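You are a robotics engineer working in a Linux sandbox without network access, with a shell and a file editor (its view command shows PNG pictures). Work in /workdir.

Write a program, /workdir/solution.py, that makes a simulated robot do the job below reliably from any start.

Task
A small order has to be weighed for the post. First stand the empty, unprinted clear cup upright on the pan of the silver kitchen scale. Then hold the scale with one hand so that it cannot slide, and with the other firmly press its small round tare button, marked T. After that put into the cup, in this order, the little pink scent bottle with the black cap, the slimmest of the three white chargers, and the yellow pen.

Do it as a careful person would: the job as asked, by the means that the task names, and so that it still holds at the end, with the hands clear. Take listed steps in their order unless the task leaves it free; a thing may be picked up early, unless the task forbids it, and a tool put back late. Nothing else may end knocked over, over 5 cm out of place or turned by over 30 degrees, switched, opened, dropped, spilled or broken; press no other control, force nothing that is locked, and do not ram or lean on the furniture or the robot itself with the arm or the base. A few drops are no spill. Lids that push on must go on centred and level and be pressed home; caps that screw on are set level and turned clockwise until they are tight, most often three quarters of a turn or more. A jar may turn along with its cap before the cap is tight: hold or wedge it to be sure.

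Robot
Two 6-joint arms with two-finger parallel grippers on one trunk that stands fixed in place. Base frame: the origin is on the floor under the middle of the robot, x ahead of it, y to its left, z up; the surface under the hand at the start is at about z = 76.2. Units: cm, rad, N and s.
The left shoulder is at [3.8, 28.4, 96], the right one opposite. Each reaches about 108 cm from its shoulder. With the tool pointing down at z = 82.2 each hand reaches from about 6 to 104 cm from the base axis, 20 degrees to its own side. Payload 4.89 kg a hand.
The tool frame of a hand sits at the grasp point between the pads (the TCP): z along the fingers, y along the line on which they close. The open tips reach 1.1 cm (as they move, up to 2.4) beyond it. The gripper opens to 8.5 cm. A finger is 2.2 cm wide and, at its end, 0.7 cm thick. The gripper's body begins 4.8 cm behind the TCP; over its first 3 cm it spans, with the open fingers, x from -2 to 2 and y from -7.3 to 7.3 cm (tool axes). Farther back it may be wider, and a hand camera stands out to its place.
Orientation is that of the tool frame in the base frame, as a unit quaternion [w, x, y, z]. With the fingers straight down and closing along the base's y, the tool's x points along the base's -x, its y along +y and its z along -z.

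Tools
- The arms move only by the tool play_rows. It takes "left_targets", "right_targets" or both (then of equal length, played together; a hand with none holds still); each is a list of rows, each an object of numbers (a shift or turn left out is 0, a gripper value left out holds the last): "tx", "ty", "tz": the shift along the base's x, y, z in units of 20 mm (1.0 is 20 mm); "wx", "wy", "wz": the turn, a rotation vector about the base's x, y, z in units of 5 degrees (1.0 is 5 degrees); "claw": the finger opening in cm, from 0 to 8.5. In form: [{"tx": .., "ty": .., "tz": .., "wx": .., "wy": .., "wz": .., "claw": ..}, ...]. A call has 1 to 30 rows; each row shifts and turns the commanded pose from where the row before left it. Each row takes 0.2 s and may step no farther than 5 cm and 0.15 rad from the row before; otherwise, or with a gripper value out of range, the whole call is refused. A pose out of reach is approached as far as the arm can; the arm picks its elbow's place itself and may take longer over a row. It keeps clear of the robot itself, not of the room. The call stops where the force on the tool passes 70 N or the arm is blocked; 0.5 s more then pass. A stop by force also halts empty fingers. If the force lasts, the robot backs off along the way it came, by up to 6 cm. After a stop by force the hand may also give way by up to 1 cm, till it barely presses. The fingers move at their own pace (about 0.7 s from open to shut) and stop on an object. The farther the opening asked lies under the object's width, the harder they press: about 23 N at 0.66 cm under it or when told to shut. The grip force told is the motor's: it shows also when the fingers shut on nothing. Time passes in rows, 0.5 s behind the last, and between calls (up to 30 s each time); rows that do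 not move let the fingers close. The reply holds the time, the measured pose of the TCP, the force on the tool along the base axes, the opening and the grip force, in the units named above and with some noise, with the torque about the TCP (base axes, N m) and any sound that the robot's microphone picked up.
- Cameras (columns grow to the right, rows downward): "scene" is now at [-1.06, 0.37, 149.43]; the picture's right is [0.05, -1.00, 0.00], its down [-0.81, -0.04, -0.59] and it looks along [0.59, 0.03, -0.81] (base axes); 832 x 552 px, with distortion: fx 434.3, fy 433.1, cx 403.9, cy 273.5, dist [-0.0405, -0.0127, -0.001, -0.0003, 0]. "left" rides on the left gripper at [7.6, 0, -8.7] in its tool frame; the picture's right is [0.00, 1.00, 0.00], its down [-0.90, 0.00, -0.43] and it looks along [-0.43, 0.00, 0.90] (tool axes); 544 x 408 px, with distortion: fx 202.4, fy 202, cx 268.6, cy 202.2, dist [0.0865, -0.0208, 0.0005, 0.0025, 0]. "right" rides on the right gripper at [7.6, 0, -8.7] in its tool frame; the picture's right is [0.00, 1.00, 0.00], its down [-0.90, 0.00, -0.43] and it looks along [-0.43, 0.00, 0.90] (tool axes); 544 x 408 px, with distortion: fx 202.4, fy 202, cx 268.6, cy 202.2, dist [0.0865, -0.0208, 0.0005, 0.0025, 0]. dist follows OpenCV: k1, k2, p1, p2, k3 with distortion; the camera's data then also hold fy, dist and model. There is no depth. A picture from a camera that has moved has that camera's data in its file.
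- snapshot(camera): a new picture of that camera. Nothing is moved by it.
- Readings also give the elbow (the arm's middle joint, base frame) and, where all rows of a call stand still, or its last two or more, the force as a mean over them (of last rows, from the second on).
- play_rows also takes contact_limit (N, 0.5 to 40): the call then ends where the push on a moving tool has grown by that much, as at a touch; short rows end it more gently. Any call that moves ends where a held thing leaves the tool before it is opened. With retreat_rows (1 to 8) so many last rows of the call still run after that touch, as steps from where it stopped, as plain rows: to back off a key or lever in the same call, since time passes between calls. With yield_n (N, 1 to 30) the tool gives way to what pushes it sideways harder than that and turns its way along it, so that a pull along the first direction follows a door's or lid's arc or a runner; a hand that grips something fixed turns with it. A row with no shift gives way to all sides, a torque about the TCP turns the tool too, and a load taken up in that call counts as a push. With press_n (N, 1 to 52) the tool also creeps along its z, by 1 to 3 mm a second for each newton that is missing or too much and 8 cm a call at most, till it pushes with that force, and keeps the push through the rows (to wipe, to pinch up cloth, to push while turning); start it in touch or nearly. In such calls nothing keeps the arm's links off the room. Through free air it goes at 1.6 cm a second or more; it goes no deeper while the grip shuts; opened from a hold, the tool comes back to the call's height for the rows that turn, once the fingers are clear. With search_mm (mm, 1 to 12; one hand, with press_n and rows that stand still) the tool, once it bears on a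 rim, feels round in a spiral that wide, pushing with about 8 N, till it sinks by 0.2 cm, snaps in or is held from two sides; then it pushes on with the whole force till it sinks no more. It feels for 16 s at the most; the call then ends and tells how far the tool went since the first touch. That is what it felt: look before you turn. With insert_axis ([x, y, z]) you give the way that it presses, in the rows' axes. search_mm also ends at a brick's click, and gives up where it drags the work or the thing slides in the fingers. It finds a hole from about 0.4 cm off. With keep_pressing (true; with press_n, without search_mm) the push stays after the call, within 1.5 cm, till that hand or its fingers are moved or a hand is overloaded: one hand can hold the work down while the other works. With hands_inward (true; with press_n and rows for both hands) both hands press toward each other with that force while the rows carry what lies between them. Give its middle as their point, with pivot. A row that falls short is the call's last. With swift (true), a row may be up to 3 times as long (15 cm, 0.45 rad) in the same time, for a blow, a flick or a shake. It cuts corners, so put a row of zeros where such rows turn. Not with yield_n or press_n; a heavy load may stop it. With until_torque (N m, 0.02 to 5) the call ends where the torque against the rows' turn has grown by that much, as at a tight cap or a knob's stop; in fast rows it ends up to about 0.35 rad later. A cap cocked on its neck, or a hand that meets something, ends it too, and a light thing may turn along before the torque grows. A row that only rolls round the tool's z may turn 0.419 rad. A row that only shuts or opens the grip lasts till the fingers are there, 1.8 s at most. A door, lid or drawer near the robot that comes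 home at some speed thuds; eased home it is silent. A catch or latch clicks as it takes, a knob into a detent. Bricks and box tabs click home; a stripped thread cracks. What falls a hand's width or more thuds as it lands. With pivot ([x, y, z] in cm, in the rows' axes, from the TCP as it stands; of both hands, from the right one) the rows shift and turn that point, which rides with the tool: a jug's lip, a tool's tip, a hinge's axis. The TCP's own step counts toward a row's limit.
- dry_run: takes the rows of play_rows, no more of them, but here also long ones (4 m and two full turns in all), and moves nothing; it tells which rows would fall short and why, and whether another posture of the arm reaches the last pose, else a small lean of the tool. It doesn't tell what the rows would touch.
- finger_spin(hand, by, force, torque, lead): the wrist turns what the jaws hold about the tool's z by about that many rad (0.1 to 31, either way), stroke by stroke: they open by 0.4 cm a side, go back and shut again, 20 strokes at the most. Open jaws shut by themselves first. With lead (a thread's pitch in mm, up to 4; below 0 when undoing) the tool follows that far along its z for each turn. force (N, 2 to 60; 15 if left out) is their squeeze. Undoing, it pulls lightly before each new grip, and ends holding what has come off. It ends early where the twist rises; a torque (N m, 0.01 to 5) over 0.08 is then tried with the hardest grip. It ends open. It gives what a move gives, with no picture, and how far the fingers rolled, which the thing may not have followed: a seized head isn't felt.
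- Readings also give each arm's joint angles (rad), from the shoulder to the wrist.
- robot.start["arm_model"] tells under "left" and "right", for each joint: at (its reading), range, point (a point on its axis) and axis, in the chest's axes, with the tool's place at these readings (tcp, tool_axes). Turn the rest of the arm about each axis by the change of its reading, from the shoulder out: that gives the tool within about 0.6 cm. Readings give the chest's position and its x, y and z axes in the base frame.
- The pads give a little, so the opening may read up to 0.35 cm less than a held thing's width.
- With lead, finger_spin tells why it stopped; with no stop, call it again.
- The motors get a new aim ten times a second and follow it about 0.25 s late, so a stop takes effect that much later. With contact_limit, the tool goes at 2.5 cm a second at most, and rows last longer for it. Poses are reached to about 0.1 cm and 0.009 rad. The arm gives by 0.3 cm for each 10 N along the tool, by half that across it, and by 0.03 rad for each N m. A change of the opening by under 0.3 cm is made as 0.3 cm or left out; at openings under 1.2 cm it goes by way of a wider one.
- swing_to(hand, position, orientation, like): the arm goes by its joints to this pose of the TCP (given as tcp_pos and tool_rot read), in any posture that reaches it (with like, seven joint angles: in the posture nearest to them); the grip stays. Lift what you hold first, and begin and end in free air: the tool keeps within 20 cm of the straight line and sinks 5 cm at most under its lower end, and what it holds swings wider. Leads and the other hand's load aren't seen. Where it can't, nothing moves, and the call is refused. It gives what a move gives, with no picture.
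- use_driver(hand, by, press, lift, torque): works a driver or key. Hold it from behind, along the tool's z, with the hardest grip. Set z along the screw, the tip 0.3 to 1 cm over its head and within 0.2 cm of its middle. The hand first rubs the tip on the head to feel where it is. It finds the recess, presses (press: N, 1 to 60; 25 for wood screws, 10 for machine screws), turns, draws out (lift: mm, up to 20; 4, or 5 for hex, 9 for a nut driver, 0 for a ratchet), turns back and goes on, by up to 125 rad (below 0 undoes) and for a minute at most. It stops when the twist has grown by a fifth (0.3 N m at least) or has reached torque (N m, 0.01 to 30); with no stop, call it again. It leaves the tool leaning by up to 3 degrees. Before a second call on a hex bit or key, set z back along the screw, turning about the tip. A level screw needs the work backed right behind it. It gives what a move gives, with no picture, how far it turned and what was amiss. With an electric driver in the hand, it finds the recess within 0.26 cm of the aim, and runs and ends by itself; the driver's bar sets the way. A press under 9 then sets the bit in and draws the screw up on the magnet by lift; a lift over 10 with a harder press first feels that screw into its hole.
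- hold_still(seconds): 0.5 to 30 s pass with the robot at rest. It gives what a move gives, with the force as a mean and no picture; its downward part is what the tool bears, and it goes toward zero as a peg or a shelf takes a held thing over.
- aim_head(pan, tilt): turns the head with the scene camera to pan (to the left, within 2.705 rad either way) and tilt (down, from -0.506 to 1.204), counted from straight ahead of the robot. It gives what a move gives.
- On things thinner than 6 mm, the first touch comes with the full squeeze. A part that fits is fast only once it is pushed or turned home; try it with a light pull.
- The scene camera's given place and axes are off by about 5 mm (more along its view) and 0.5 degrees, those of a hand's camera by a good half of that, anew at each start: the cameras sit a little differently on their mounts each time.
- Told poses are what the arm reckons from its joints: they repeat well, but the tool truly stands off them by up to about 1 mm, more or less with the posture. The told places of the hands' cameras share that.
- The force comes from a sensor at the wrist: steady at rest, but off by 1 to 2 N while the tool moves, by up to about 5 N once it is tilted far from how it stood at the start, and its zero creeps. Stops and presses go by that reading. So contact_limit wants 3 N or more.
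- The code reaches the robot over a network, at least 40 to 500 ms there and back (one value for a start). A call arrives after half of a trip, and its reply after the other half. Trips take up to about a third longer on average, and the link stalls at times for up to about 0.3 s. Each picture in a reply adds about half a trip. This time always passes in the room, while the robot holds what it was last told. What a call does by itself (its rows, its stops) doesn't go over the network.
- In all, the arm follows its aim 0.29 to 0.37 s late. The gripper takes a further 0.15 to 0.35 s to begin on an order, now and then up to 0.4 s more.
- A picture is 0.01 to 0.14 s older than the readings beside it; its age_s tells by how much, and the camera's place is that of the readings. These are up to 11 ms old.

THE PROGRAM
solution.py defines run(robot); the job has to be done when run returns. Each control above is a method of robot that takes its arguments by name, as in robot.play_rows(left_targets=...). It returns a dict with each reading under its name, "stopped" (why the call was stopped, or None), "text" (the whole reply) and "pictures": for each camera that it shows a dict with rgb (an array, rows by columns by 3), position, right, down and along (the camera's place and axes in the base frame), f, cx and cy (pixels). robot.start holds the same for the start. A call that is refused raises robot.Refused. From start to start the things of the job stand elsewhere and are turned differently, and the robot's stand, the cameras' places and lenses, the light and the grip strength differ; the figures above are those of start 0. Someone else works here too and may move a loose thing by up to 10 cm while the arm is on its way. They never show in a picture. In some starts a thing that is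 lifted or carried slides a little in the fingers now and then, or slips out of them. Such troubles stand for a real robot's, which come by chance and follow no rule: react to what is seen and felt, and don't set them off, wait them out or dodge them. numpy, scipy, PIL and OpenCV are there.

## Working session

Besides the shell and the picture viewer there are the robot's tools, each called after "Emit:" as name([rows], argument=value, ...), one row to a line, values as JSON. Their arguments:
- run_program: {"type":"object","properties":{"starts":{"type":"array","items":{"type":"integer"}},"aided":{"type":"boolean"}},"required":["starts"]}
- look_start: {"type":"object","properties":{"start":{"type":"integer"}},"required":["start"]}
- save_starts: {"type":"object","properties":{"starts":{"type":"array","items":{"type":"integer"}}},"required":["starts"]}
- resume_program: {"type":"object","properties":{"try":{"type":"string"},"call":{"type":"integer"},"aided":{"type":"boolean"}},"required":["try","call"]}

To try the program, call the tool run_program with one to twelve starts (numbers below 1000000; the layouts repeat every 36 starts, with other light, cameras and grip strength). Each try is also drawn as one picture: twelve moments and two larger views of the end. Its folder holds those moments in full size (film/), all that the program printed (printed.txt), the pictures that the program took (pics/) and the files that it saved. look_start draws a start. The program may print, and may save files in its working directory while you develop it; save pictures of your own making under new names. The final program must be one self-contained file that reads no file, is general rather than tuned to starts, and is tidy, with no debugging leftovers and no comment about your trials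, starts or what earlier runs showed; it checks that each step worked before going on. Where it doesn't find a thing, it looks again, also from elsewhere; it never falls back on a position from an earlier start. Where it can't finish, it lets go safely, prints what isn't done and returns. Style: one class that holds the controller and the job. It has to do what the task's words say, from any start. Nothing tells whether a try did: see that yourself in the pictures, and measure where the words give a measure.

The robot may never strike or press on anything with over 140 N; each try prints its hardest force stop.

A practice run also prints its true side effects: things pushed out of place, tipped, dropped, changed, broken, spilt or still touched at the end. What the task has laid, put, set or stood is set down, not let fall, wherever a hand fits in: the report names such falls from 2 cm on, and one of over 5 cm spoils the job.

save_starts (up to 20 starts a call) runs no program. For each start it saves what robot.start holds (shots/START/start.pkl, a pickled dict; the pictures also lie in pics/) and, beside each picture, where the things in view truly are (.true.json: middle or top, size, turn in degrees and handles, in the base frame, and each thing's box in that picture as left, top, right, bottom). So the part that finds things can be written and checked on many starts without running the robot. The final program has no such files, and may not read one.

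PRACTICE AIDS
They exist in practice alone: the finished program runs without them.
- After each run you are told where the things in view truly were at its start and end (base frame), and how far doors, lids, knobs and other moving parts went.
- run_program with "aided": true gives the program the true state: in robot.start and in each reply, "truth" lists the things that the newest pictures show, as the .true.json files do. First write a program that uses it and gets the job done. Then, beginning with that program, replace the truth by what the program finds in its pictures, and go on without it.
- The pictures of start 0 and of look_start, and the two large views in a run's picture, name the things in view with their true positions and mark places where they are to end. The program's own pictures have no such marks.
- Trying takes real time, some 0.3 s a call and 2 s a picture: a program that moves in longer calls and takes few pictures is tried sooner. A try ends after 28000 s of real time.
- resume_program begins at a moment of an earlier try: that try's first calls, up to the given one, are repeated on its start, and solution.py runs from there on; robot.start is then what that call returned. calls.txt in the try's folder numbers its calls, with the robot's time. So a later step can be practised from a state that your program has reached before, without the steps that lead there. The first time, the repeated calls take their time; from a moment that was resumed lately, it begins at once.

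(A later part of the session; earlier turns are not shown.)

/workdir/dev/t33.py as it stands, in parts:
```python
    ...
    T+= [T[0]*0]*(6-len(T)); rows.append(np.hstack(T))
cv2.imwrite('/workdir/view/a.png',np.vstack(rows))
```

Emit:
run_program(starts=[41,53,117,158,203,262,319,388,466,575])

```text
start 41: the program ran to its end; ended at 486 s after 211 calls; force stops 0; side effects: none; picture: runs/027_start41/film.png
truly, at the start (base frame, cm): plain clear cup middle [29.4, -29.8, 82.9], turned -171.0 degrees; kitchen scale pan top [32.0, 7.0, 78.0], turned -173.0 degrees; kitchen scale middle [31.8, 8.8, 77.1], turned -173.0 degrees; kitchen scale tare button middle [25.3, 16.6, 78.1], slid to -0.0 (shut 0.0, open 0.2); pink scent bottle middle [83.4, 37.2, 79.2], turned -90.0 degrees; slim white charger middle [59.7, 29.1, 79.6], turned 180.0 degrees; yellow pen middle [92.5, 29.9, 84.4], turned -91.0 degrees; spray button middle [80.7, 32.0, 98.0], slid to -0.0 (shut 0.0, open 0.6); big mostly teal gum bag middle [65.1, 44.1, 82.5], turned -90.0 degrees; mixed gum bag middle [75.3, 45.0, 80.8], turned -90.0 degrees; gum packet middle [69.2, 61.0, 82.5], turned -72.0 degrees; gum packet middle [66.2, 62.5, 82.3], turned -62.0 degrees; charger cable plug middle [70.1, 28.0, 81.2], turned -149.0 degrees; gum packet middle [69.4, 57.2, 79.9], turned -102.0 degrees; gum packet middle [72.4, 59.6, 81.9], turned 150.0 degrees; big white charger middle [66.5, 25.8, 81.2], turned -149.0 degrees
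truly, at the end (base frame, cm): plain clear cup middle [31.7, 7.0, 84.7], turned -167.0 degrees; kitchen scale middle [31.8, 8.8, 77.1], turned -173.0 degrees; kitchen scale tare button middle [25.3, 16.6, 78.1], slid to -0.0 (shut 0.0, open 0.2); pink scent bottle middle [33.4, 5.9, 81.4], turned -37.0 degrees; slim white charger middle [31.4, 7.5, 79.4], turned 47.0 degrees; yellow pen middle [33.0, 8.5, 86.1], turned -147.0 degrees; big mostly teal gum bag middle [65.1, 44.1, 82.5], turned -90.0 degrees; gum packet middle [66.2, 62.5, 82.3], turned -62.0 degrees; calculator middle [57.0, -58.0, 77.2], turned -98.0 degrees; flat empty bag middle [56.1, -44.0, 76.4]; gum packet middle [69.2, 61.0, 82.5], turned -72.0 degrees; gum packet middle [63.3, 59.0, 78.3], turned 150.0 degrees; gum packet middle [62.9, 64.2, 79.5], turned -74.0 degrees; gum packet middle [68.1, 61.9, 81.2], turned 140.0 degrees; gum packet middle [65.7, 64.2, 80.3], turned 118.0 degrees; gum packet middle [61.1, 65.5, 78.3], turned -159.0 degrees
truly, parts that move: kitchen scale tare button slides from 0 (shut) to 2 (open) mm: -0 at the start, -0 to 2 on the way, -0 at the end; spray button slides from 0 (shut) to 6 (open) mm: -0 at the start, -0 to -0 on the way, -0 at the end
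The order is weighed.

start 53: the program ran to its end; ended at 634 s after 262 calls; force stops 0; side effects: none; picture: runs/027_start53/film.png
truly, at the start (base frame, cm): plain clear cup middle [96.5, -48.7, 82.9], turned 147.0 degrees; kitchen scale pan top [72.1, -19.3, 78.0], turned 141.0 degrees; kitchen scale middle [73.3, -17.9, 77.1], turned 141.0 degrees; kitchen scale tare button middle [74.4, -7.8, 78.1], slid to -0.0 (shut 0.0, open 0.2); pink scent bottle middle [82.1, 42.9, 79.2], turned -45.0 degrees; slim white charger middle [71.1, 20.4, 79.6], turned -135.0 degrees; yellow pen middle [93.8, 44.2, 84.4], turned -46.0 degrees; big mostly teal gum bag middle [64.3, 34.8, 82.5], turned -45.0 degrees; black mouse middle [65.1, 22.9, 78.0], turned -42.0 degrees; spray button middle [83.9, 37.3, 98.0], slid to -0.0 (shut 0.0, open 0.6); narrow coiled cable middle [71.6, 11.5, 78.4], turned 135.0 degrees; flat white case middle [71.8, 12.2, 77.3], turned -45.0 degrees; lime plastic token middle [67.8, 7.5, 76.4], turned -45.0 degrees; long coiled cable middle [76.7, 13.1, 80.0], turned -45.0 degrees; big white charger middle [78.2, 22.9, 81.2], turned -104.0 degrees; small white charger middle [77.0, 14.0, 80.5], turned 125.0 degrees
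truly, at the end (base frame, cm): plain clear cup middle [72.3, -19.2, 84.7], turned 149.0 degrees; kitchen scale pan top [72.1, -19.3, 78.0], turned 141.0 degrees; kitchen scale middle [73.3, -17.9, 77.1], turned 141.0 degrees; kitchen scale tare button middle [74.4, -7.8, 78.1], slid to -0.0 (shut 0.0, open 0.2); pink scent bottle middle [71.7, -21.2, 81.4], turned -39.0 degrees; slim white charger middle [74.0, -19.8, 81.4], turned -76.0 degrees; yellow pen middle [73.1, -19.7, 85.2], turned -44.0 degrees; part filled bag middle [52.8, 56.7, 82.4]; gum packet middle [52.0, 48.6, 82.3], turned -17.0 degrees; gum packet middle [55.2, 49.7, 82.5], turned -27.0 degrees; gum packet middle [53.5, 50.2, 82.0], turned -145.0 degrees; gum packet middle [48.8, 52.3, 80.7], turned -75.0 degrees; gum packet middle [51.7, 56.1, 80.9], turned 115.0 degrees; gum packet middle [50.5, 49.5, 80.3], turned 163.0 degrees; gum packet middle [58.5, 50.9, 81.9], turned -165.0 degrees; gum packet middle [45.3, 56.2, 80.5], turned -127.0 degrees
truly, parts that move: kitchen scale tare button slides from 0 (shut) to 2 (open) mm: -0 at the start, -0 to -0 on the way, -0 at the end; spray button slides from 0 (shut) to 6 (open) mm: -0 at the start, -0 to -0 on the way, -0 at the end
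The order is weighed.

start 117: the program ran to its end; ended at 589 s after 251 calls; force stops 0; side effects: none; picture: runs/027_start117/film.png
truly, at the start (base frame, cm): plain clear cup middle [38.7, -35.1, 82.9], turned -32.0 degrees; kitchen scale pan top [38.1, -8.5, 78.0], turned 10.0 degrees; kitchen scale middle [38.4, -10.3, 77.1], turned 10.0 degrees; kitchen scale tare button middle [45.3, -17.9, 78.1], slid to -0.0 (shut 0.0, open 0.2); pink scent bottle middle [83.4, 37.2, 79.2], turned -90.0 degrees; slim white charger middle [59.7, 29.1, 79.6], turned 180.0 degrees; yellow pen middle [92.5, 29.9, 84.4], turned -91.0 degrees; spray button middle [80.7, 32.0, 98.0], slid to -0.0 (shut 0.0, open 0.6); small white charger middle [59.3, 20.4, 80.5], turned 80.0 degrees; long coiled cable middle [58.5, 20.0, 80.0], turned -90.0 degrees; vitamin box middle [70.0, 17.2, 81.4], turned -93.0 degrees; big white charger middle [66.5, 25.8, 81.2], turned -149.0 degrees; magenta basket middle [62.7, 21.4, 79.9], turned -90.0 degrees; narrow coiled cable middle [53.7, 22.5, 78.4], turned 90.0 degrees; silver tin middle [60.4, 17.8, 77.9], turned -90.0 degrees; charger cable plug middle [70.1, 28.0, 81.2], turned -149.0 degrees
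truly, at the end (base frame, cm): plain clear cup middle [38.2, -7.5, 84.7], turned -40.0 degrees; kitchen scale pan top [38.1, -8.5, 78.0], turned 10.0 degrees; kitchen scale middle [38.4, -10.3, 77.1], turned 10.0 degrees; kitchen scale tare button middle [45.3, -17.9, 78.1], slid to -0.0 (shut 0.0, open 0.2); pink scent bottle middle [39.6, -8.9, 81.4], turned -62.0 degrees; slim white charger middle [38.8, -6.1, 81.4], turned -27.0 degrees; yellow pen middle [37.5, -8.6, 85.2], turned -165.0 degrees; big mostly teal gum bag middle [65.1, 44.1, 82.5], turned -90.0 degrees; gum packet middle [66.2, 62.5, 82.3], turned -62.0 degrees; calculator middle [57.0, -58.0, 77.2], turned -98.0 degrees; flat empty bag middle [56.1, -44.0, 76.4]; gum packet middle [69.2, 61.0, 82.5], turned -72.0 degrees; gum packet middle [63.3, 59.0, 78.3], turned 150.0 degrees; gum packet middle [62.9, 64.2, 79.5], turned -74.0 degrees; gum packet middle [68.1, 61.9, 81.2], turned 140.0 degrees; gum packet middle [65.7, 64.2, 80.3], turned 118.0 degrees
truly, parts that move: kitchen scale tare button slides from 0 (shut) to 2 (open) mm: -0 at the start, -0 to -0 on the way, -0 at the end; spray button slides from 0 (shut) to 6 (open) mm: -0 at the start, -0 to -0 on the way, -0 at the end
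Could not yet put the slim white charger into the cup: the slim white charger slipped out of the fingers.
The order is weighed.

start 158: the program ran to its end; ended at 564 s after 230 calls; force stops 0; side effects: none; picture: runs/027_start158/film.png
truly, at the start (base frame, cm): plain clear cup middle [42.9, -37.0, 82.9], turned -59.0 degrees; kitchen scale pan top [37.5, 7.2, 78.0], turned 26.0 degrees; kitchen scale middle [38.3, 5.6, 77.1], turned 26.0 degrees; kitchen scale tare button middle [47.0, 0.3, 78.1], slid to -0.0 (shut 0.0, open 0.2); pink scent bottle middle [88.4, 37.2, 79.2], turned -90.0 degrees; slim white charger middle [64.7, 29.1, 79.6], turned 180.0 degrees; yellow pen middle [97.5, 29.9, 84.4], turned -91.0 degrees; spray button middle [85.7, 32.0, 98.0], slid to -0.0 (shut 0.0, open 0.6); small white charger middle [64.3, 20.4, 80.5], turned 80.0 degrees; long coiled cable middle [63.5, 20.0, 80.0], turned -90.0 degrees; narrow coiled cable middle [58.7, 22.5, 78.4], turned 90.0 degrees; big white charger middle [71.5, 25.8, 81.2], turned -149.0 degrees; flat white case middle [59.4, 22.8, 77.3], turned -90.0 degrees; gum packet middle [57.6, -17.9, 76.9], turned -93.0 degrees; magenta basket middle [67.7, 21.4, 79.9], turned -90.0 degrees; gum packet middle [60.5, -17.9, 76.9], turned -92.0 degrees
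truly, at the end (base frame, cm): plain clear cup middle [37.6, 7.6, 84.7], turned -58.0 degrees; kitchen scale pan top [37.5, 7.2, 78.0], turned 26.0 degrees; kitchen scale middle [38.3, 5.6, 77.1], turned 26.0 degrees; kitchen scale tare button middle [47.0, 0.3, 78.1], slid to -0.0 (shut 0.0, open 0.2); pink scent bottle middle [39.2, 6.3, 81.4], turned -40.0 degrees; slim white charger middle [37.1, 8.0, 79.4], turned 69.0 degrees; yellow pen middle [40.4, 7.8, 85.6], turned -131.0 degrees; big mostly teal gum bag middle [70.1, 44.1, 82.5], turned -90.0 degrees; calculator middle [62.0, -58.0, 77.2], turned -98.0 degrees; flat empty bag middle [61.1, -44.0, 76.4]; gum packet middle [71.2, 62.5, 82.3], turned -62.0 degrees; gum packet middle [68.3, 59.0, 78.3], turned 150.0 degrees; gum packet middle [67.9, 64.2, 79.5], turned -74.0 degrees; gum packet middle [74.2, 61.0, 82.5], turned -72.0 degrees; gum packet middle [66.1, 65.5, 78.3], turned -159.0 degrees; black mouse middle [62.2, 35.1, 78.0], turned -87.0 degrees
truly, parts that move: kitchen scale tare button slides from 0 (shut) to 2 (open) mm: -0 at the start, -0 to -0 on the way, -0 at the end; spray button slides from 0 (shut) to 6 (open) mm: -0 at the start, -0 to -0 on the way, -0 at the end
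The order is weighed.

start 203: the program ran to its end; ended at 511 s after 211 calls; force stops 0; side effects: none; picture: runs/027_start203/film.png
truly, at the start (base frame, cm): 
truly, at the end (base frame, cm): plain clear cup middle [32.0, 10.5, 84.7], turned 177.0 degrees; kitchen scale pan top [32.2, 10.1, 78.0], turned -33.0 degrees; kitchen scale middle [31.2, 8.6, 77.1], turned -33.0 degrees; kitchen scale tare button middle [31.2, -1.6, 78.1], slid to -0.0 (shut 0.0, open 0.2); pink scent bottle middle [33.9, 9.4, 81.4], turned -46.0 degrees; slim white charger middle [31.6, 10.6, 79.4], turned -129.0 degrees; yellow pen middle [33.3, 11.9, 85.4], turned -101.0 degrees; gum packet middle [66.2, 57.5, 82.3], turned -62.0 degrees; gum packet middle [62.9, 59.2, 79.5], turned -74.0 degrees; flat empty bag middle [56.1, -49.0, 76.4]; gum packet middle [69.2, 56.0, 82.5], turned -72.0 degrees; gum packet middle [65.7, 59.2, 80.3], turned 118.0 degrees; gum packet middle [63.3, 54.0, 78.3], turned 150.0 degrees; gum packet middle [68.1, 56.9, 81.2], turned 140.0 degrees; gum packet middle [61.1, 60.5, 78.3], turned -159.0 degrees; big mostly teal gum bag middle [65.0, 39.1, 82.5], turned -90.0 degrees
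truly, parts that move: kitchen scale tare button slides from 0 (shut) to 2 (open) mm: -0 at the start, -0 to -0 on the way, -0 at the end; spray button slides from 0 (shut) to 6 (open) mm: -0 at the start, -0 to -0 on the way, -0 at the end
The order is weighed.

start 262: the program ran to its end; ended at 503 s after 212 calls; force stops 0; side effects: none; picture: runs/027_start262/film.png
truly, at the start (base frame, cm): 
truly, at the end (base frame, cm): plain clear cup middle [30.0, 6.8, 84.7], turned -106.0 degrees; kitchen scale pan top [30.0, 6.9, 78.0], turned 80.0 degrees; kitchen scale middle [31.8, 6.6, 77.1], turned 80.0 degrees; kitchen scale tare button middle [41.2, 10.5, 78.1], slid to -0.0 (shut 0.0, open 0.2); pink scent bottle middle [31.9, 6.0, 81.4], turned -40.0 degrees; slim white charger middle [29.4, 6.8, 79.4], turned -109.0 degrees; yellow pen middle [32.5, 7.6, 86.7], turned -132.0 degrees; gum packet middle [66.1, 57.5, 82.3], turned -62.0 degrees; gum packet middle [62.8, 59.2, 79.5], turned -74.0 degrees; gum packet middle [69.2, 56.0, 82.5], turned -72.0 degrees; flat empty bag middle [56.1, -49.0, 76.4]; gum packet middle [65.7, 59.2, 80.3], turned 118.0 degrees; gum packet middle [63.3, 54.0, 78.3], turned 150.0 degrees; gum packet middle [68.0, 56.9, 81.2], turned 140.0 degrees; gum packet middle [61.1, 60.5, 78.3], turned -159.0 degrees; big mostly teal gum bag middle [65.0, 39.2, 82.5], turned -90.0 degrees
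truly, parts that move: kitchen scale tare button slides from 0 (shut) to 2 (open) mm: -0 at the start, -0 to -0 on the way, -0 at the end; spray button slides from 0 (shut) to 6 (open) mm: -0 at the start, -0 to -0 on the way, -0 at the end
The order is weighed.

start 319: the program ran to its end; ended at 629 s after 262 calls; force stops 0; side effects: scent vial/cap came off; picture: runs/027_start319/film.png
truly, at the start (base frame, cm): plain clear cup middle [31.0, -36.4, 82.9], turned 58.0 degrees; kitchen scale pan top [37.2, 5.2, 78.0], turned 178.0 degrees; kitchen scale middle [37.3, 7.0, 77.1], turned 178.0 degrees; kitchen scale tare button middle [32.1, 15.8, 78.1], slid to -0.0 (shut 0.0, open 0.2); pink scent bottle middle [83.4, 37.2, 79.2], turned -90.0 degrees; slim white charger middle [59.7, 29.1, 79.6], turned 180.0 degrees; yellow pen middle [92.5, 29.9, 84.4], turned -91.0 degrees; spray button middle [80.7, 32.0, 98.0], slid to -0.0 (shut 0.0, open 0.6); big white charger middle [66.5, 25.9, 81.2], turned -149.0 degrees; charger cable plug middle [70.1, 28.0, 81.2], turned -149.0 degrees; big mostly teal gum bag middle [65.0, 44.2, 82.5], turned -90.0 degrees; short coiled cable middle [67.7, 27.2, 79.2], turned -50.0 degrees; small white charger middle [59.3, 20.4, 80.5], turned 80.0 degrees; long coiled cable middle [58.5, 20.0, 80.0], turned -90.0 degrees; vitamin box middle [70.0, 17.2, 81.4], turned -93.0 degrees; purple power bank middle [64.8, 27.2, 77.6], turned -90.0 degrees
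truly, at the end (base frame, cm): plain clear cup middle [37.0, 5.4, 84.7], turned 57.0 degrees; kitchen scale middle [37.3, 7.0, 77.1], turned 178.0 degrees; kitchen scale tare button middle [32.1, 15.8, 78.1], slid to -0.0 (shut 0.0, open 0.2); pink scent bottle middle [37.6, 5.5, 81.1], turned -77.0 degrees; slim white charger middle [37.5, 4.2, 83.3], turned 8.0 degrees; yellow pen middle [38.9, 8.4, 86.1], turned 102.0 degrees; big mostly teal gum bag middle [65.0, 44.2, 82.5], turned -90.0 degrees; gum packet middle [66.1, 62.5, 82.3], turned -62.0 degrees; calculator middle [57.0, -58.0, 77.2], turned -98.0 degrees; flat empty bag middle [56.1, -44.0, 76.4]; gum packet middle [69.2, 61.0, 82.5], turned -72.0 degrees; gum packet middle [63.3, 59.0, 78.3], turned 150.0 degrees; gum packet middle [62.8, 64.2, 79.5], turned -74.0 degrees; gum packet middle [68.0, 61.9, 81.2], turned 140.0 degrees; gum packet middle [65.7, 64.2, 80.3], turned 118.0 degrees; gum packet middle [61.1, 65.5, 78.3], turned -159.0 degrees
truly, parts that move: kitchen scale tare button slides from 0 (shut) to 2 (open) mm: -0 at the start, -0 to -0 on the way, -0 at the end; spray button slides from 0 (shut) to 6 (open) mm: -0 at the start, -0 to -0 on the way, -0 at the end
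Could not yet put the yellow pen into the cup: the left hand did not get where it was sent.
The order is weighed.

start 388: the program ran to its end; ended at 936 s after 340 calls; force stops 0; side effects: none; picture: runs/027_start388/film.png
truly, at the start (base frame, cm): plain clear cup middle [28.8, -36.0, 82.9], turned 125.0 degrees; kitchen scale pan top [31.0, 0.4, 78.0], turned -155.0 degrees; kitchen scale middle [30.2, 2.0, 77.1], turned -155.0 degrees; kitchen scale tare button middle [21.6, 7.4, 78.1], slid to -0.0 (shut 0.0, open 0.2); pink scent bottle middle [83.4, 37.2, 79.2], turned -90.0 degrees; slim white charger middle [59.7, 29.1, 79.6], turned 180.0 degrees; yellow pen middle [92.5, 29.9, 84.4], turned -91.0 degrees; spray button middle [80.7, 32.0, 98.0], slid to -0.0 (shut 0.0, open 0.6); small white charger middle [59.3, 20.4, 80.5], turned 80.0 degrees; big white charger middle [66.5, 25.8, 81.2], turned -149.0 degrees; long coiled cable middle [58.5, 20.0, 80.0], turned -90.0 degrees; charger cable plug middle [70.1, 28.0, 81.2], turned -149.0 degrees; narrow coiled cable middle [53.7, 22.5, 78.4], turned 90.0 degrees; magenta basket middle [62.7, 21.4, 79.9], turned -90.0 degrees; vitamin box middle [70.0, 17.2, 81.4], turned -93.0 degrees; short coiled cable middle [67.7, 27.2, 79.2], turned -50.0 degrees
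truly, at the end (base frame, cm): plain clear cup middle [30.9, 0.4, 84.7], turned 125.0 degrees; kitchen scale middle [30.2, 2.0, 77.1], turned -155.0 degrees; kitchen scale tare button middle [21.6, 7.4, 78.1], slid to -0.0 (shut 0.0, open 0.2); pink scent bottle middle [32.6, -0.7, 81.4], turned -27.0 degrees; slim white charger middle [30.4, 0.8, 79.4], turned 73.0 degrees; yellow pen middle [31.7, 1.2, 87.0], turned 89.0 degrees; big mostly teal gum bag middle [65.1, 44.1, 82.5], turned -90.0 degrees; gum packet middle [66.2, 62.5, 82.3], turned -62.0 degrees; calculator middle [57.0, -58.0, 77.2], turned -98.0 degrees; flat empty bag middle [56.1, -44.0, 76.4]; gum packet middle [69.2, 61.0, 82.5], turned -72.0 degrees; gum packet middle [63.3, 59.0, 78.3], turned 150.0 degrees; gum packet middle [62.9, 64.2, 79.5], turned -74.0 degrees; gum packet middle [68.1, 61.9, 81.2], turned 140.0 degrees; gum packet middle [65.7, 64.2, 80.3], turned 118.0 degrees; gum packet middle [61.1, 65.5, 78.3], turned -159.0 degrees
truly, parts that move: kitchen scale tare button slides from 0 (shut) to 2 (open) mm: -0 at the start, -0 to -0 on the way, -0 at the end; spray button slides from 0 (shut) to 6 (open) mm: -0 at the start, -0 to -0 on the way, -0 at the end
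Could not yet put the yellow pen into the cup: the left hand did not get where it was sent.
The order is weighed.

start 466: the program ran to its end; ended at 837 s after 329 calls; force stops 0; side effects: none; picture: runs/027_start466/film.png
truly, at the start (base frame, cm): plain clear cup middle [35.4, -41.4, 82.9], turned 140.0 degrees; kitchen scale pan top [32.8, 2.8, 78.0], turned -1.0 degrees; kitchen scale middle [32.8, 1.0, 77.1], turned -1.0 degrees; kitchen scale tare button middle [38.1, -7.7, 78.1], slid to -0.0 (shut 0.0, open 0.2); pink scent bottle middle [83.4, 37.2, 79.2], turned -90.0 degrees; slim white charger middle [59.7, 29.1, 79.6], turned 180.0 degrees; yellow pen middle [92.5, 29.9, 84.4], turned -91.0 degrees; spray button middle [80.7, 32.0, 98.0], slid to -0.0 (shut 0.0, open 0.6); small white charger middle [59.3, 20.4, 80.5], turned 80.0 degrees; long coiled cable middle [58.5, 20.0, 80.0], turned -90.0 degrees; narrow coiled cable middle [53.7, 22.5, 78.4], turned 90.0 degrees; big white charger middle [66.5, 25.8, 81.2], turned -149.0 degrees; flat white case middle [54.4, 22.8, 77.3], turned -90.0 degrees; magenta basket middle [62.7, 21.4, 79.9], turned -90.0 degrees; vitamin box middle [70.0, 17.2, 81.4], turned -93.0 degrees; silver tin middle [60.4, 17.8, 77.9], turned -90.0 degrees
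truly, at the end (base frame, cm): plain clear cup middle [32.3, 2.7, 84.7], turned 141.0 degrees; kitchen scale pan top [32.8, 2.8, 78.0], turned -1.0 degrees; kitchen scale middle [32.8, 1.0, 77.1], turned -1.0 degrees; kitchen scale tare button middle [38.1, -7.7, 78.1], slid to -0.0 (shut 0.0, open 0.2); pink scent bottle middle [34.4, 2.4, 81.4], turned -41.0 degrees; slim white charger middle [30.3, 2.7, 81.4], turned -26.0 degrees; yellow pen middle [35.4, 3.8, 86.0], turned -151.0 degrees; big mostly teal gum bag middle [65.1, 44.1, 82.5], turned -90.0 degrees; gum packet middle [66.2, 62.5, 82.3], turned -62.0 degrees; calculator middle [57.0, -58.0, 77.2], turned -98.0 degrees; flat empty bag middle [56.1, -44.0, 76.4]; gum packet middle [69.2, 61.0, 82.5], turned -72.0 degrees; gum packet middle [63.3, 59.0, 78.3], turned 150.0 degrees; gum packet middle [62.9, 64.2, 79.5], turned -74.0 degrees; gum packet middle [68.1, 61.9, 81.2], turned 140.0 degrees; gum packet middle [65.7, 64.2, 80.3], turned 118.0 degrees
truly, parts that move: kitchen scale tare button slides from 0 (shut) to 2 (open) mm: -0 at the start, -0 to -0 on the way, -0 at the end; spray button slides from 0 (shut) to 6 (open) mm: -0 at the start, -0 to -0 on the way, -0 at the end
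The order is weighed.

start 575: the program ran to its end; ended at 567 s after 259 calls; force stops 0; side effects: scent vial/cap was pushed out of place; scent vial/cap came off; scent vial/cap was dropped, not set down; picture: runs/027_start575/film.png
truly, at the start (base frame, cm): plain clear cup middle [43.6, -30.2, 82.9], turned -71.0 degrees; kitchen scale pan top [39.9, 6.6, 78.0], turned -28.0 degrees; kitchen scale middle [39.0, 5.0, 77.1], turned -28.0 degrees; kitchen scale tare button middle [39.7, -5.2, 78.1], slid to -0.0 (shut 0.0, open 0.2); pink scent bottle middle [88.4, 42.2, 79.2], turned -90.0 degrees; slim white charger middle [64.7, 34.1, 79.6], turned 180.0 degrees; yellow pen middle [97.5, 34.9, 84.4], turned -91.0 degrees; spray button middle [85.7, 37.0, 98.0], slid to -0.0 (shut 0.0, open 0.6); big white charger middle [71.5, 30.9, 81.2], turned -149.0 degrees; charger cable plug middle [75.1, 33.0, 81.2], turned -149.0 degrees; small white charger middle [64.3, 25.4, 80.5], turned 80.0 degrees; long coiled cable middle [63.5, 25.0, 80.0], turned -90.0 degrees; short coiled cable middle [72.7, 32.2, 79.2], turned -50.0 degrees; vitamin box middle [75.0, 22.2, 81.4], turned -93.0 degrees; magenta basket middle [67.7, 26.4, 79.9], turned -90.0 degrees; narrow coiled cable middle [58.7, 27.5, 78.4], turned 90.0 degrees
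truly, at the end (base frame, cm): plain clear cup middle [39.3, 6.8, 84.7], turned -74.0 degrees; kitchen scale pan top [39.9, 6.6, 78.0], turned -28.0 degrees; kitchen scale middle [39.0, 5.0, 77.1], turned -28.0 degrees; kitchen scale tare button middle [39.7, -5.2, 78.1], slid to -0.0 (shut 0.0, open 0.2); pink scent bottle middle [92.3, 42.7, 77.7], turned -74.0 degrees; slim white charger middle [39.1, 7.2, 79.4], turned 50.0 degrees; yellow pen middle [40.4, 6.0, 85.2], turned -132.0 degrees; big mostly teal gum bag middle [70.0, 49.2, 82.5], turned -90.0 degrees; calculator middle [62.0, -53.0, 77.2], turned -98.0 degrees; black mouse middle [62.2, 40.1, 78.0], turned -87.0 degrees; flat empty bag middle [61.1, -39.0, 76.4]; gum packet middle [71.1, 67.5, 82.3], turned -62.0 degrees; gum packet middle [68.3, 64.0, 78.3], turned 150.0 degrees; gum packet middle [67.8, 69.2, 79.5], turned -74.0 degrees; gum packet middle [74.2, 66.0, 82.5], turned -72.0 degrees; gum packet middle [72.4, 60.0, 78.3], turned -130.0 degrees
truly, parts that move: kitchen scale tare button slides from 0 (shut) to 2 (open) mm: -0 at the start, -0 to -0 on the way, -0 at the end; spray button slides from 0 (shut) to 6 (open) mm: -0 at the start, -0 to -0 on the way, -0 at the end
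Could not yet stand the cup on the scale: the cup has moved.
Could not yet put the pink scent bottle into the cup: the pink scent bottle slipped out of the fingers.
The order is weighed.
```

View /workdir/runs/027_start319/film.png

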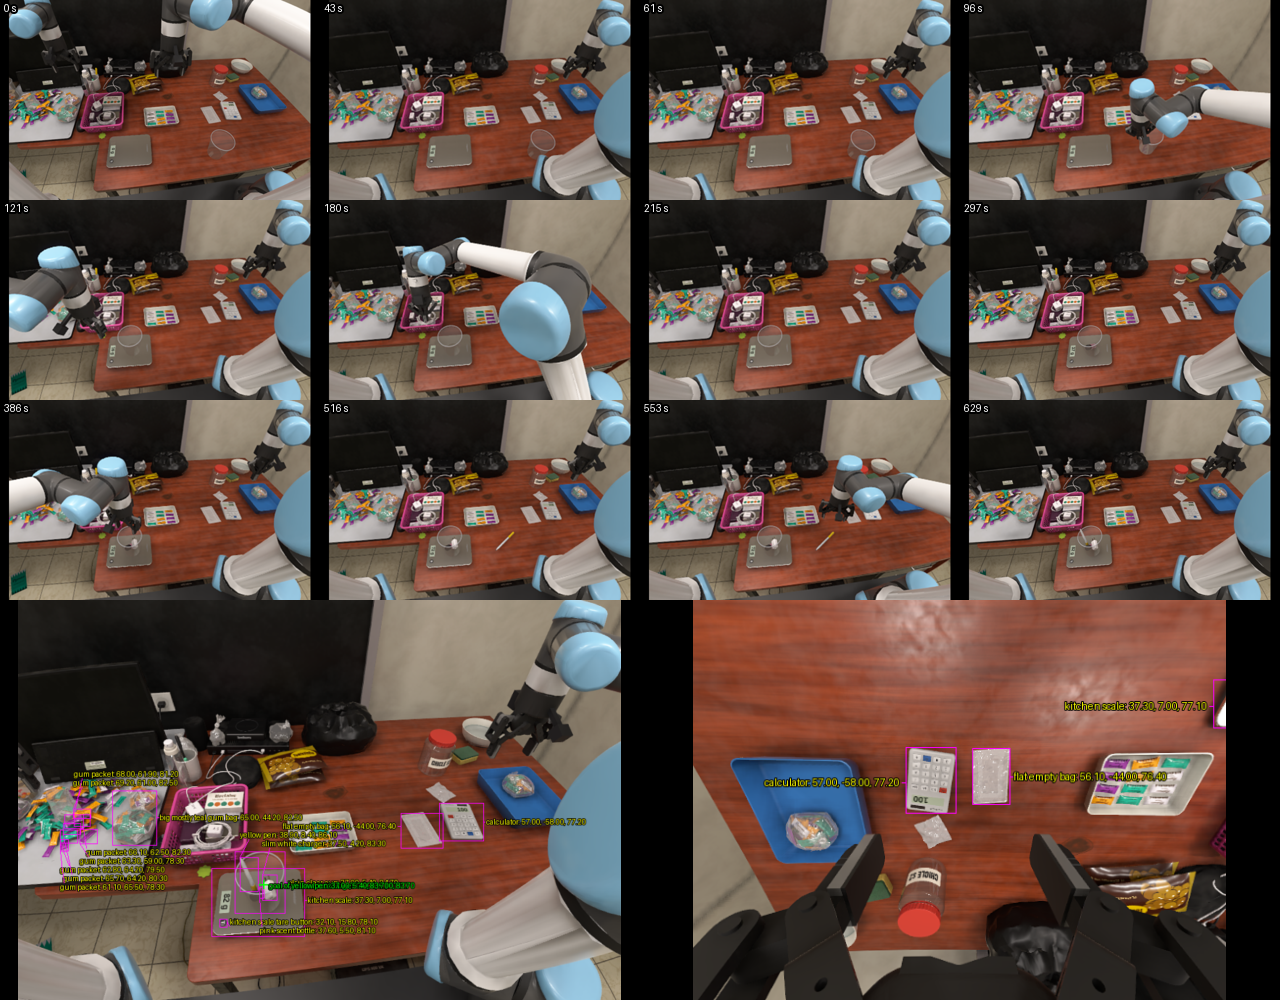

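View /workdir/runs/027_start575/film.png

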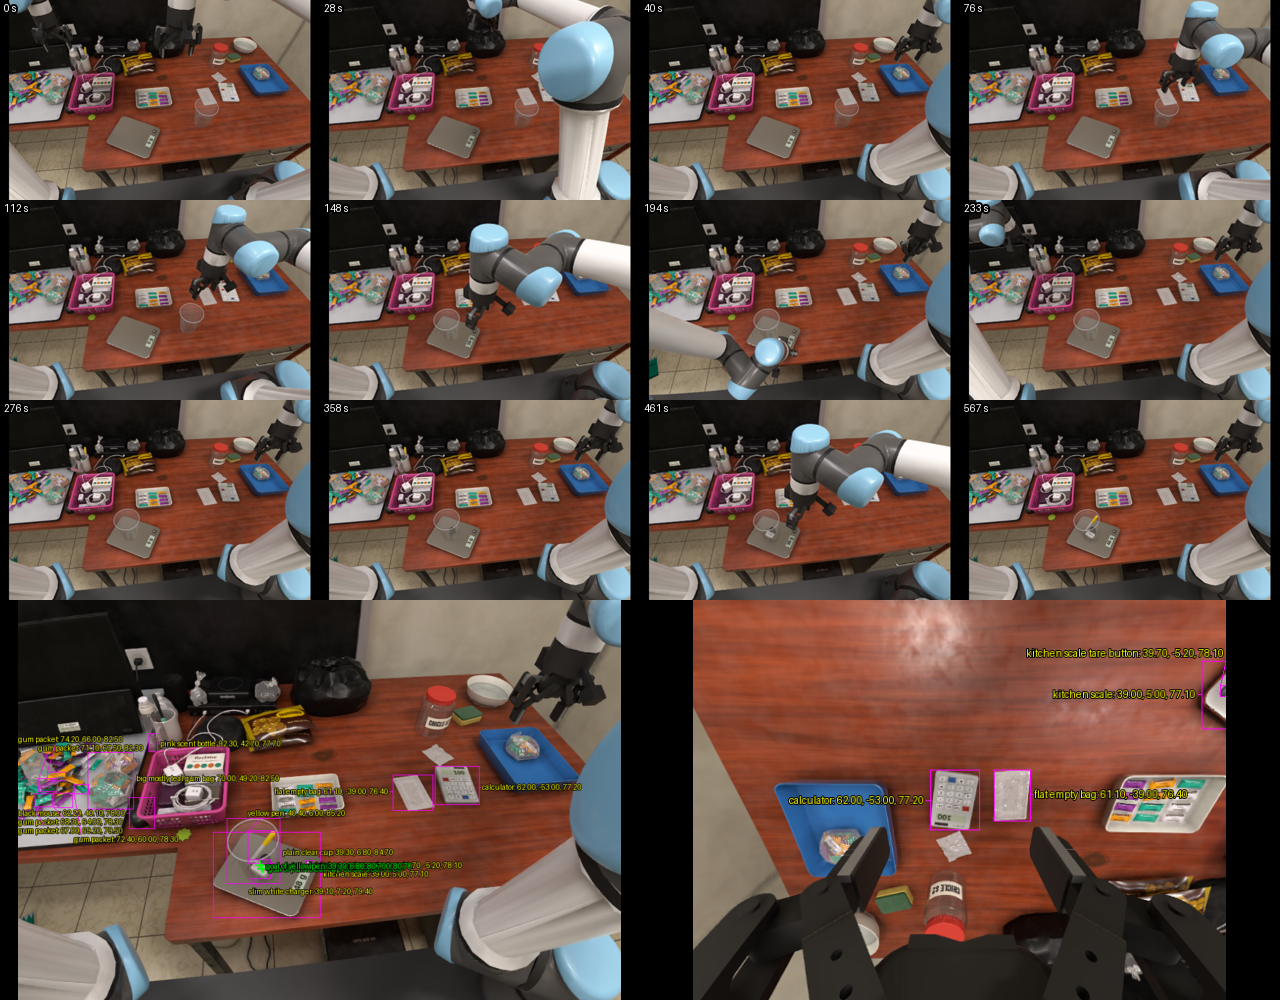

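```bash
cd /workdir && for s in 319 575 388 466; do echo == $s; ls runs/027_start$s; tail -n +105 runs/027_start$s/calls.txt | awk '{printf "%s:%s%s ", $1,$2,substr($4,1,1)}'; echo; ls runs/027_start$s/pics/*.png | sed 's/.*\///;s/.png//' | tr '\n' ' '; echo; done; cat runs/027_start319/pics/060_*.json
```

```text
== 319
calls.txt
film
film.png
pics
printed.txt
solution.py
105:201.9s 106:215.4d 107:218.0p 108:218.2s 109:219.5p 110:219.7s 111:221.0p 112:221.2s 113:240.1d 114:243.3p 115:244.8p 116:248.6p 117:248.8s 118:250.6p 119:252.8p 120:254.8p 121:256.3p 122:256.7d 123:259.2p 124:262.2p 125:265.1p 126:266.1p 127:266.2s 128:267.5p 129:273.4p 130:275.2p 131:276.8p 132:277.0d 133:278.4p 134:280.2p 135:280.4s 136:281.7p 137:281.9s 138:283.4p 139:283.6s 140:296.7p 141:296.9s 142:313.5d 143:316.1p 144:316.3s 145:317.6p 146:317.8s 147:319.1p 148:319.2s 149:347.6d 150:351.4p 151:353.0p 152:356.8p 153:357.0s 154:358.7p 155:361.4p 156:362.4p 157:364.9p 158:366.4p 159:367.5d 160:369.6p 161:372.3p 162:376.7p 163:378.3p 164:378.5s 165:380.1p 166:382.3p 167:383.9p 168:385.6p 169:385.8d 170:387.0p 171:388.2p 172:388.4s 173:389.7p 174:389.9s 175:391.2p 176:391.3s 177:413.4p 178:413.6s 179:431.8d 180:435.3p 181:435.5s 182:436.8p 183:437.0s 184:438.3p 185:438.5s 186:457.4d 187:463.0p 188:464.0p 189:467.8p 190:468.0s 191:469.7p 192:471.9p 193:474.0p 194:476.6p 195:477.0d 196:478.8p 197:479.9p 198:481.3p 199:488.1p 200:493.6p 201:501.6p 202:503.5p 203:505.3p 204:507.0p 205:508.0p 206:509.4p 207:516.2p 208:516.4s 209:516.7s 210:517.1d 211:519.9p 212:520.1s 213:521.4p 214:521.6s 215:522.9p 216:523.1s 217:532.9d 218:535.3p 219:536.7p 220:536.9s 221:538.2p 222:538.4s 223:539.7p 224:539.9s 225:553.3d 226:554.8p 227:560.2p 228:562.0p 229:565.8p 230:566.0s 231:567.6p 232:569.8p 233:571.6p 234:573.0p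 235:573.4d 236:575.5p 237:577.8p 238:581.6p 239:582.6p 240:582.8s 241:584.0p 242:588.5p 243:590.5p 244:590.9d 245:592.3p 246:593.3p 247:594.3p 248:594.5s 249:595.8p 250:603.2p 251:605.0p 252:607.0p 253:608.1p 254:612.1p 255:612.3d 256:615.3p 257:615.5s 258:616.8p 259:616.9s 260:618.2p 261:618.4s 262:628.9p 
000_left 000_right 000_scene 003_left 006_left 008_left 010_left 013_left 015_left 019_right 022_right 024_right 026_right 029_right 031_right 034_scene 035_scene 038_left 041_left 043_left 046_scene 050_right 052_right 055_right 060_right 064_right 071_right 082_left 084_left 087_left 091_left 093_left 095_left 103_right 110_left 122_left 125_left 127_left 130_scene 134_left 136_left 138_left 144_left 155_left 164_left 167_left 169_left 172_scene 176_left 178_left 180_left 186_left 198_left 207_left 209_left 211_left 214_scene 217_left 220_left 222_left 228_left 248_scene 249_scene 252_right 254_right 256_right 260_right 262_right 264_right 271_right 282_right 290_right 300_left 302_left 304_left 
== 575
calls.txt
film
film.png
pics
printed.txt
solution.py
105:173.4p 106:175.7p 107:180.0p 108:181.6p 109:181.7s 110:183.7p 111:185.7p 112:187.9p 113:189.8p 114:194.1p 115:195.9p 116:199.6p 117:199.6d 118:203.9p 119:204.0s 120:205.9p 121:206.0s 122:207.1p 123:207.2s 124:218.6p 125:218.7s 126:230.1d 127:232.5p 128:232.6s 129:233.7p 130:233.7s 131:234.8p 132:234.9s 133:252.6d 134:256.2p 135:257.5p 136:261.2p 137:261.2s 138:262.6p 139:264.7p 140:266.9p 141:268.2p 142:268.4d 143:270.2p 144:271.1p 145:271.9p 146:275.4p 147:275.5s 148:275.6s 149:276.2d 150:278.6p 151:278.7s 152:279.8p 153:279.9s 154:281.0p 155:281.0s 156:296.9d 157:299.8p 158:301.3p 159:304.9p 160:305.0s 161:306.4p 162:308.5p 163:310.4p 164:311.7p 165:311.9d 166:314.4p 167:317.2p 168:320.9p 169:321.8p 170:321.8s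 171:322.9p 172:328.2p 173:329.8p 174:331.3p 175:332.6p 176:335.6p 177:335.7d 178:340.0p 179:340.1s 180:342.0p 181:342.1s 182:343.3p 183:343.3s 184:357.9p 185:357.9s 186:381.6d 187:384.5p 188:384.5s 189:386.5p 190:386.6s 191:387.7p 192:387.7s 193:414.4d 194:418.0p 195:419.7p 196:423.4p 197:423.4s 198:425.5p 199:428.0p 200:428.9p 201:431.3p 202:432.6p 203:433.7d 204:435.3p 205:437.4p 206:441.6p 207:443.0p 208:443.1s 209:444.5p 210:446.4p 211:447.9p 212:449.4p 213:450.4p 214:453.5p 215:453.6d 216:457.9p 217:457.9s 218:459.9p 219:459.9s 220:461.0p 221:461.1s 222:479.1p 223:479.2s 224:487.8d 225:491.9p 226:492.0s 227:494.0p 228:494.0s 229:495.1p 230:495.2s 231:507.4d 232:510.1p 233:511.8p 234:515.5p 235:515.5s 236:517.0p 237:519.0p 238:520.7p 239:523.2p 240:523.4d 241:524.8p 242:527.5p 243:530.5p 244:531.4p 245:531.5s 246:532.5p 247:539.8p 248:541.5p 249:543.3p 250:544.4p 251:547.5p 252:547.5d 253:551.8p 254:551.9s 255:553.8p 256:553.9s 257:555.0p 258:555.0s 259:567.2p 
000_left 000_right 000_scene 003_left 006_left 008_left 010_left 013_left 015_left 019_right 021_right 024_right 026_right 028_right 031_right 034_scene 035_scene 038_left 041_left 043_left 046_scene 050_right 052_right 054_right 059_right 067_left 069_left 071_left 076_right 078_right 080_right 085_right 089_right 095_right 104_right 106_right 108_right 112_right 114_right 116_right 122_left 130_right 141_right 144_right 146_right 149_scene 153_left 155_left 157_left 163_left 174_scene 175_scene 178_left 180_left 182_left 188_left 199_left 209_right 211_right 213_right 216_scene 220_left 222_left 224_left 230_left 242_left 251_right 253_right 256_right 258_scene 261_left 263_left 265_left 271_left 281_left 291_right 293_right 295_right 
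== 388
calls.txt
film
film.png
pics
printed.txt
solution.py
105:253.6d 106:256.5p 107:257.0s 108:258.7p 109:259.3s 110:261.0p 111:261.5s 112:280.4d 113:284.1p 114:285.8p 115:289.8p 116:290.3s 117:292.7p 118:295.1p 119:297.4p 120:299.1p 121:299.8d 122:302.7p 123:307.2p 124:310.0p 125:311.3p 126:311.8s 127:313.4p 128:319.6p 129:321.6p 130:323.5p 131:324.0d 132:325.7p 133:328.0p 134:328.5s 135:330.2p 136:330.7s 137:332.4p 138:332.9s 139:352.3p 140:352.8s 141:374.2d 142:377.1p 143:377.6s 144:379.3p 145:379.8s 146:381.5p 147:382.0s 148:406.9d 149:411.0p 150:412.9p 151:416.9p 152:417.4s 153:419.9p 154:422.7p 155:425.0p 156:426.7p 157:427.6d 158:429.6p 159:432.5p 160:437.2p 161:439.0p 162:439.5s 163:441.7p 164:444.0p 165:446.0p 166:447.9p 167:448.4d 168:450.0p 169:451.9p 170:452.4s 171:454.2p 172:454.6s 173:456.5p 174:457.0s 175:479.2p 176:479.7s 177:490.5d 178:495.0p 179:495.5s 180:498.0p 181:498.5s 182:500.3p 183:500.8s 184:514.9d 185:520.9p 186:522.2p 187:526.3p 188:526.8s 189:528.8p 190:531.3p 191:533.6p 192:536.5p 193:537.2d 194:539.2p 195:540.5p 196:541.9p 197:549.0p 198:554.7p 199:563.0p 200:565.2p 201:567.5p 202:569.4p 203:570.7p 204:572.4p 205:579.5p 206:580.7p 207:581.3s 208:582.1s 209:583.0d 210:585.9p 211:586.4s 212:588.1p 213:588.6s 214:590.4p 215:590.8s 216:602.0d 217:604.7p 218:605.2s 219:606.9p 220:607.5s 221:609.2p 222:609.6s 223:619.0d 224:622.5p 225:622.9s 226:624.6p 227:625.1s 228:627.0p 229:627.5s 230:639.2p 231:639.7d 232:644.2p 233:644.7s 234:647.3p 235:647.8s 236:649.5p 237:650.0s 238:659.9p 239:660.5s 240:664.4p 241:664.9s 242:668.0p 243:668.5s 244:671.3p 245:671.8s 246:674.7p 247:675.2s 248:678.6p 249:679.1s 250:684.8p 251:687.4p 252:687.9s 253:691.0p 254:691.5s 255:694.0p 256:694.5s 257:697.3p 258:697.8s 259:700.7p 260:701.2s 261:704.4p 262:704.9s 263:710.7p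 264:711.2s 265:720.4d 266:725.1p 267:725.6s 268:727.4p 269:727.9s 270:729.7p 271:730.2s 272:742.1p 273:742.6d 274:747.7p 275:748.2s 276:750.8p 277:751.3s 278:753.8p 279:754.3s 280:767.5p 281:768.0d 282:772.9p 283:773.5s 284:776.0p 285:776.5s 286:778.2p 287:778.7s 288:795.3p 289:795.8d 290:800.1p 291:800.6s 292:802.3p 293:802.8s 294:804.5p 295:805.0s 296:820.6p 297:821.1d 298:823.8p 299:824.2s 300:826.1p 301:826.6s 302:828.3p 303:828.8s 304:837.2d 305:839.5p 306:840.0s 307:841.7p 308:842.2s 309:843.9p 310:844.4s 311:855.4d 312:857.0p 313:862.9p 314:864.9p 315:869.0p 316:869.5s 317:871.5p 318:873.9p 319:876.2p 320:878.0p 321:878.5d 322:881.7p 323:884.2p 324:888.3p 325:889.5p 326:890.0s 327:891.7p 328:898.8p 329:900.9p 330:903.1p 331:904.4p 332:908.3p 333:908.8d 334:912.7p 335:913.2s 336:915.1p 337:915.6s 338:917.3p 339:917.8s 340:935.5p 
000_left 000_right 000_scene 003_left 006_left 008_left 011_left 013_left 016_left 020_right 023_right 025_right 028_right 030_right 033_right 036_scene 037_scene 041_left 043_left 045_left 048_scene 052_right 054_right 057_right 062_right 066_right 073_right 084_left 086_left 089_left 093_left 095_left 097_left 104_left 111_right 123_left 125_left 127_left 130_scene 134_left 136_left 138_left 144_left 155_left 164_left 167_left 169_left 172_scene 176_left 178_left 180_left 186_left 197_left 205_left 208_left 210_left 213_scene 216_left 218_left 220_left 226_left 247_scene 248_scene 251_right 253_right 255_right 258_right 260_right 262_right 266_right 268_right 270_right 274_left 276_left 278_left 281_left 283_left 285_left 287_left 289_left 291_left 294_right 296_right 298_right 301_right 303_right 305_right 307_scene 310_right 312_right 314_right 318_left 321_left 323_left 327_right 329_right 331_right 336_left 338_left 340_left 344_right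 346_right 348_right 352_right 354_right 356_right 362_right 373_right 382_left 384_left 386_left 
== 466
calls.txt
film
film.png
pics
printed.txt
solution.py
105:224.2p 106:224.4s 107:225.8p 108:226.0s 109:227.4p 110:227.6s 111:245.8d 112:249.1p 113:250.5p 114:254.3p 115:254.6s 116:256.6p 117:258.8p 118:260.8p 119:262.3p 120:262.7d 121:265.2p 122:268.0p 123:271.6p 124:272.7p 125:272.9s 126:274.1p 127:279.7p 128:281.6p 129:283.2p 130:284.6p 131:288.2p 132:288.5d 133:291.9p 134:292.1s 135:293.4p 136:293.6s 137:295.0p 138:295.2s 139:313.8p 140:314.1s 141:330.0d 142:332.9p 143:333.1s 144:334.4p 145:334.6s 146:336.0p 147:336.2s 148:356.6d 149:358.8p 150:359.0s 151:360.3p 152:360.6s 153:361.9p 154:362.1s 155:384.4p 156:387.0p 157:387.2s 158:390.0p 159:390.2s 160:392.2p 161:392.4s 162:394.7p 163:394.9s 164:397.4p 165:397.6s 166:400.4p 167:400.6s 168:407.0p 169:410.1p 170:410.3s 171:413.1p 172:413.3s 173:416.1p 174:416.4s 175:418.6p 176:418.8s 177:421.3p 178:421.5s 179:424.2p 180:424.5s 181:429.6p 182:429.8s 183:452.1d 184:455.1p 185:455.3s 186:456.7p 187:456.9s 188:458.2p 189:458.4s 190:478.3d 191:480.7p 192:480.9s 193:482.4p 194:482.6s 195:484.0p 196:484.2s 197:501.7p 198:501.9d 199:503.7p 200:503.9s 201:505.3p 202:505.5s 203:507.0p 204:507.2s 205:516.3d 206:519.5p 207:519.6s 208:521.8p 209:522.0s 210:523.4p 211:523.5s 212:537.1p 213:537.3d 214:541.3p 215:541.5s 216:542.8p 217:543.0s 218:544.4p 219:544.6s 220:554.0d 221:555.7p 222:555.9s 223:557.2p 224:557.4s 225:558.8p 226:559.0s 227:570.5d 228:572.8p 229:573.0s 230:574.3p 231:574.5s 232:575.9p 233:576.1s 234:590.5p 235:590.8d 236:592.6p 237:592.8s 238:594.2p 239:594.4s 240:595.7p 241:595.9s 242:608.6d 243:611.0p 244:611.2s 245:612.6p 246:612.8s 247:614.2p 248:614.4s 249:631.4p 250:631.6d 251:636.2p 252:636.4s 253:638.6p 254:638.8s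 255:640.1p 256:640.3s 257:651.5d 258:653.2p 259:653.4s 260:654.8p 261:655.0s 262:656.3p 263:656.5s 264:674.2d 265:678.2p 266:679.8p 267:683.6p 268:683.9s 269:685.6p 270:688.1p 271:690.1p 272:691.6p 273:692.2d 274:694.4p 275:696.8p 276:702.0p 277:704.5p 278:704.7s 279:706.6p 280:708.6p 281:710.4p 282:712.0p 283:713.4p 284:717.7p 285:717.9d 286:721.5p 287:721.7s 288:723.0p 289:723.3s 290:724.6p 291:724.8s 292:738.8p 293:739.0s 294:753.0d 295:756.7p 296:756.9s 297:758.2p 298:758.4s 299:759.8p 300:760.0s 301:775.1d 302:777.3p 303:778.5p 304:782.3p 305:782.5s 306:784.1p 307:786.3p 308:788.3p 309:791.9p 310:792.3d 311:794.8p 312:797.8p 313:801.3p 314:802.4p 315:802.6s 316:803.8p 317:811.2p 318:813.0p 319:815.1p 320:816.4p 321:819.8p 322:820.0d 323:823.6p 324:823.8s 325:825.2p 326:825.4s 327:826.7p 328:826.9s 329:837.0p 
000_left 000_right 000_scene 003_left 006_left 008_left 010_left 013_left 015_left 019_right 022_right 024_right 026_right 029_right 031_right 034_scene 035_scene 039_left 041_left 043_left 046_scene 050_right 052_right 055_right 060_right 064_right 070_right 080_right 082_right 085_right 089_right 091_right 093_right 100_left 107_right 119_right 122_right 124_right 127_scene 131_left 133_left 135_left 141_left 152_left 162_right 164_right 167_right 170_scene 174_left 176_left 178_left 182_left 184_left 186_left 190_left 192_left 194_left 196_left 198_left 200_left 204_right 206_right 208_right 210_right 212_right 214_right 217_scene 221_left 223_left 225_left 229_left 231_left 233_left 237_right 239_right 242_right 245_right 247_right 249_right 254_left 256_left 258_left 261_left 263_left 265_left 269_left 271_left 273_left 277_right 279_right 281_right 285_right 287_right 289_right 293_left 295_left 297_left 301_left 303_left 305_left 310_left 321_left 330_right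 332_right 335_right 337_scene 340_left 342_left 344_left 350_left 360_left 370_right 372_right 374_right 
{"position": [23.33, -30.35, 103.37], "right": [0.0021, 0.9933, -0.1152], "down": [0.9032, 0.0475, 0.4266], "along": [0.4292, -0.1049, -0.8971], "f": 202.4, "cx": 268.6, "cy": 202.2, "fy": 202.0, "dist": [0.0865, -0.0208, 0.0005, 0.0025, 0], "model": "radial", "age_s": 0.046}
```

```bash
cd /workdir && cat > tools/mont.py <<'E'
"mont.py run cols x0,y0,x1,y1 zoom n n n ..."
import sys,glob,cv2,numpy as np
run,cols,box,k=sys.argv[1],int(sys.argv[2]),list(map(int,sys.argv[3].split(','))),float(sys.argv[4])
T=[]
for n in sys.argv[5:]:
    f=glob.glob(f'/workdir/runs/{run}/pics/{int(n):03d}_*.png')[0]; im=cv2.imread(f)[box[1]:box[3],box[0]:box[2]]
    im=cv2.resize((255*(im/255)**.75).astype(np.uint8),None,fx=k,fy=k,interpolation=cv2.INTER_CUBIC); cv2.putText(im,n,(4,16),0,.55,(0,255,255),2); T.append(im)
T+=[T[0]*0]*(-len(T)%cols)
cv2.imwrite('/workdir/view/a.png',np.vstack([np.hstack(T[i:i+cols]) for i in range(0,len(T),cols)]))
E
python tools/mont.py 027_start319 4 150,60,390,340 1.5 144 155 164 167 198 207 209 211 290 300 302 304; cp view/a.png view/b.png; python tools/mont.py 027_start575 4 150,60,390,340 1.5 153 163 178 180 182 188 199 209 211 251 291 293
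```

```text
(no output)
```

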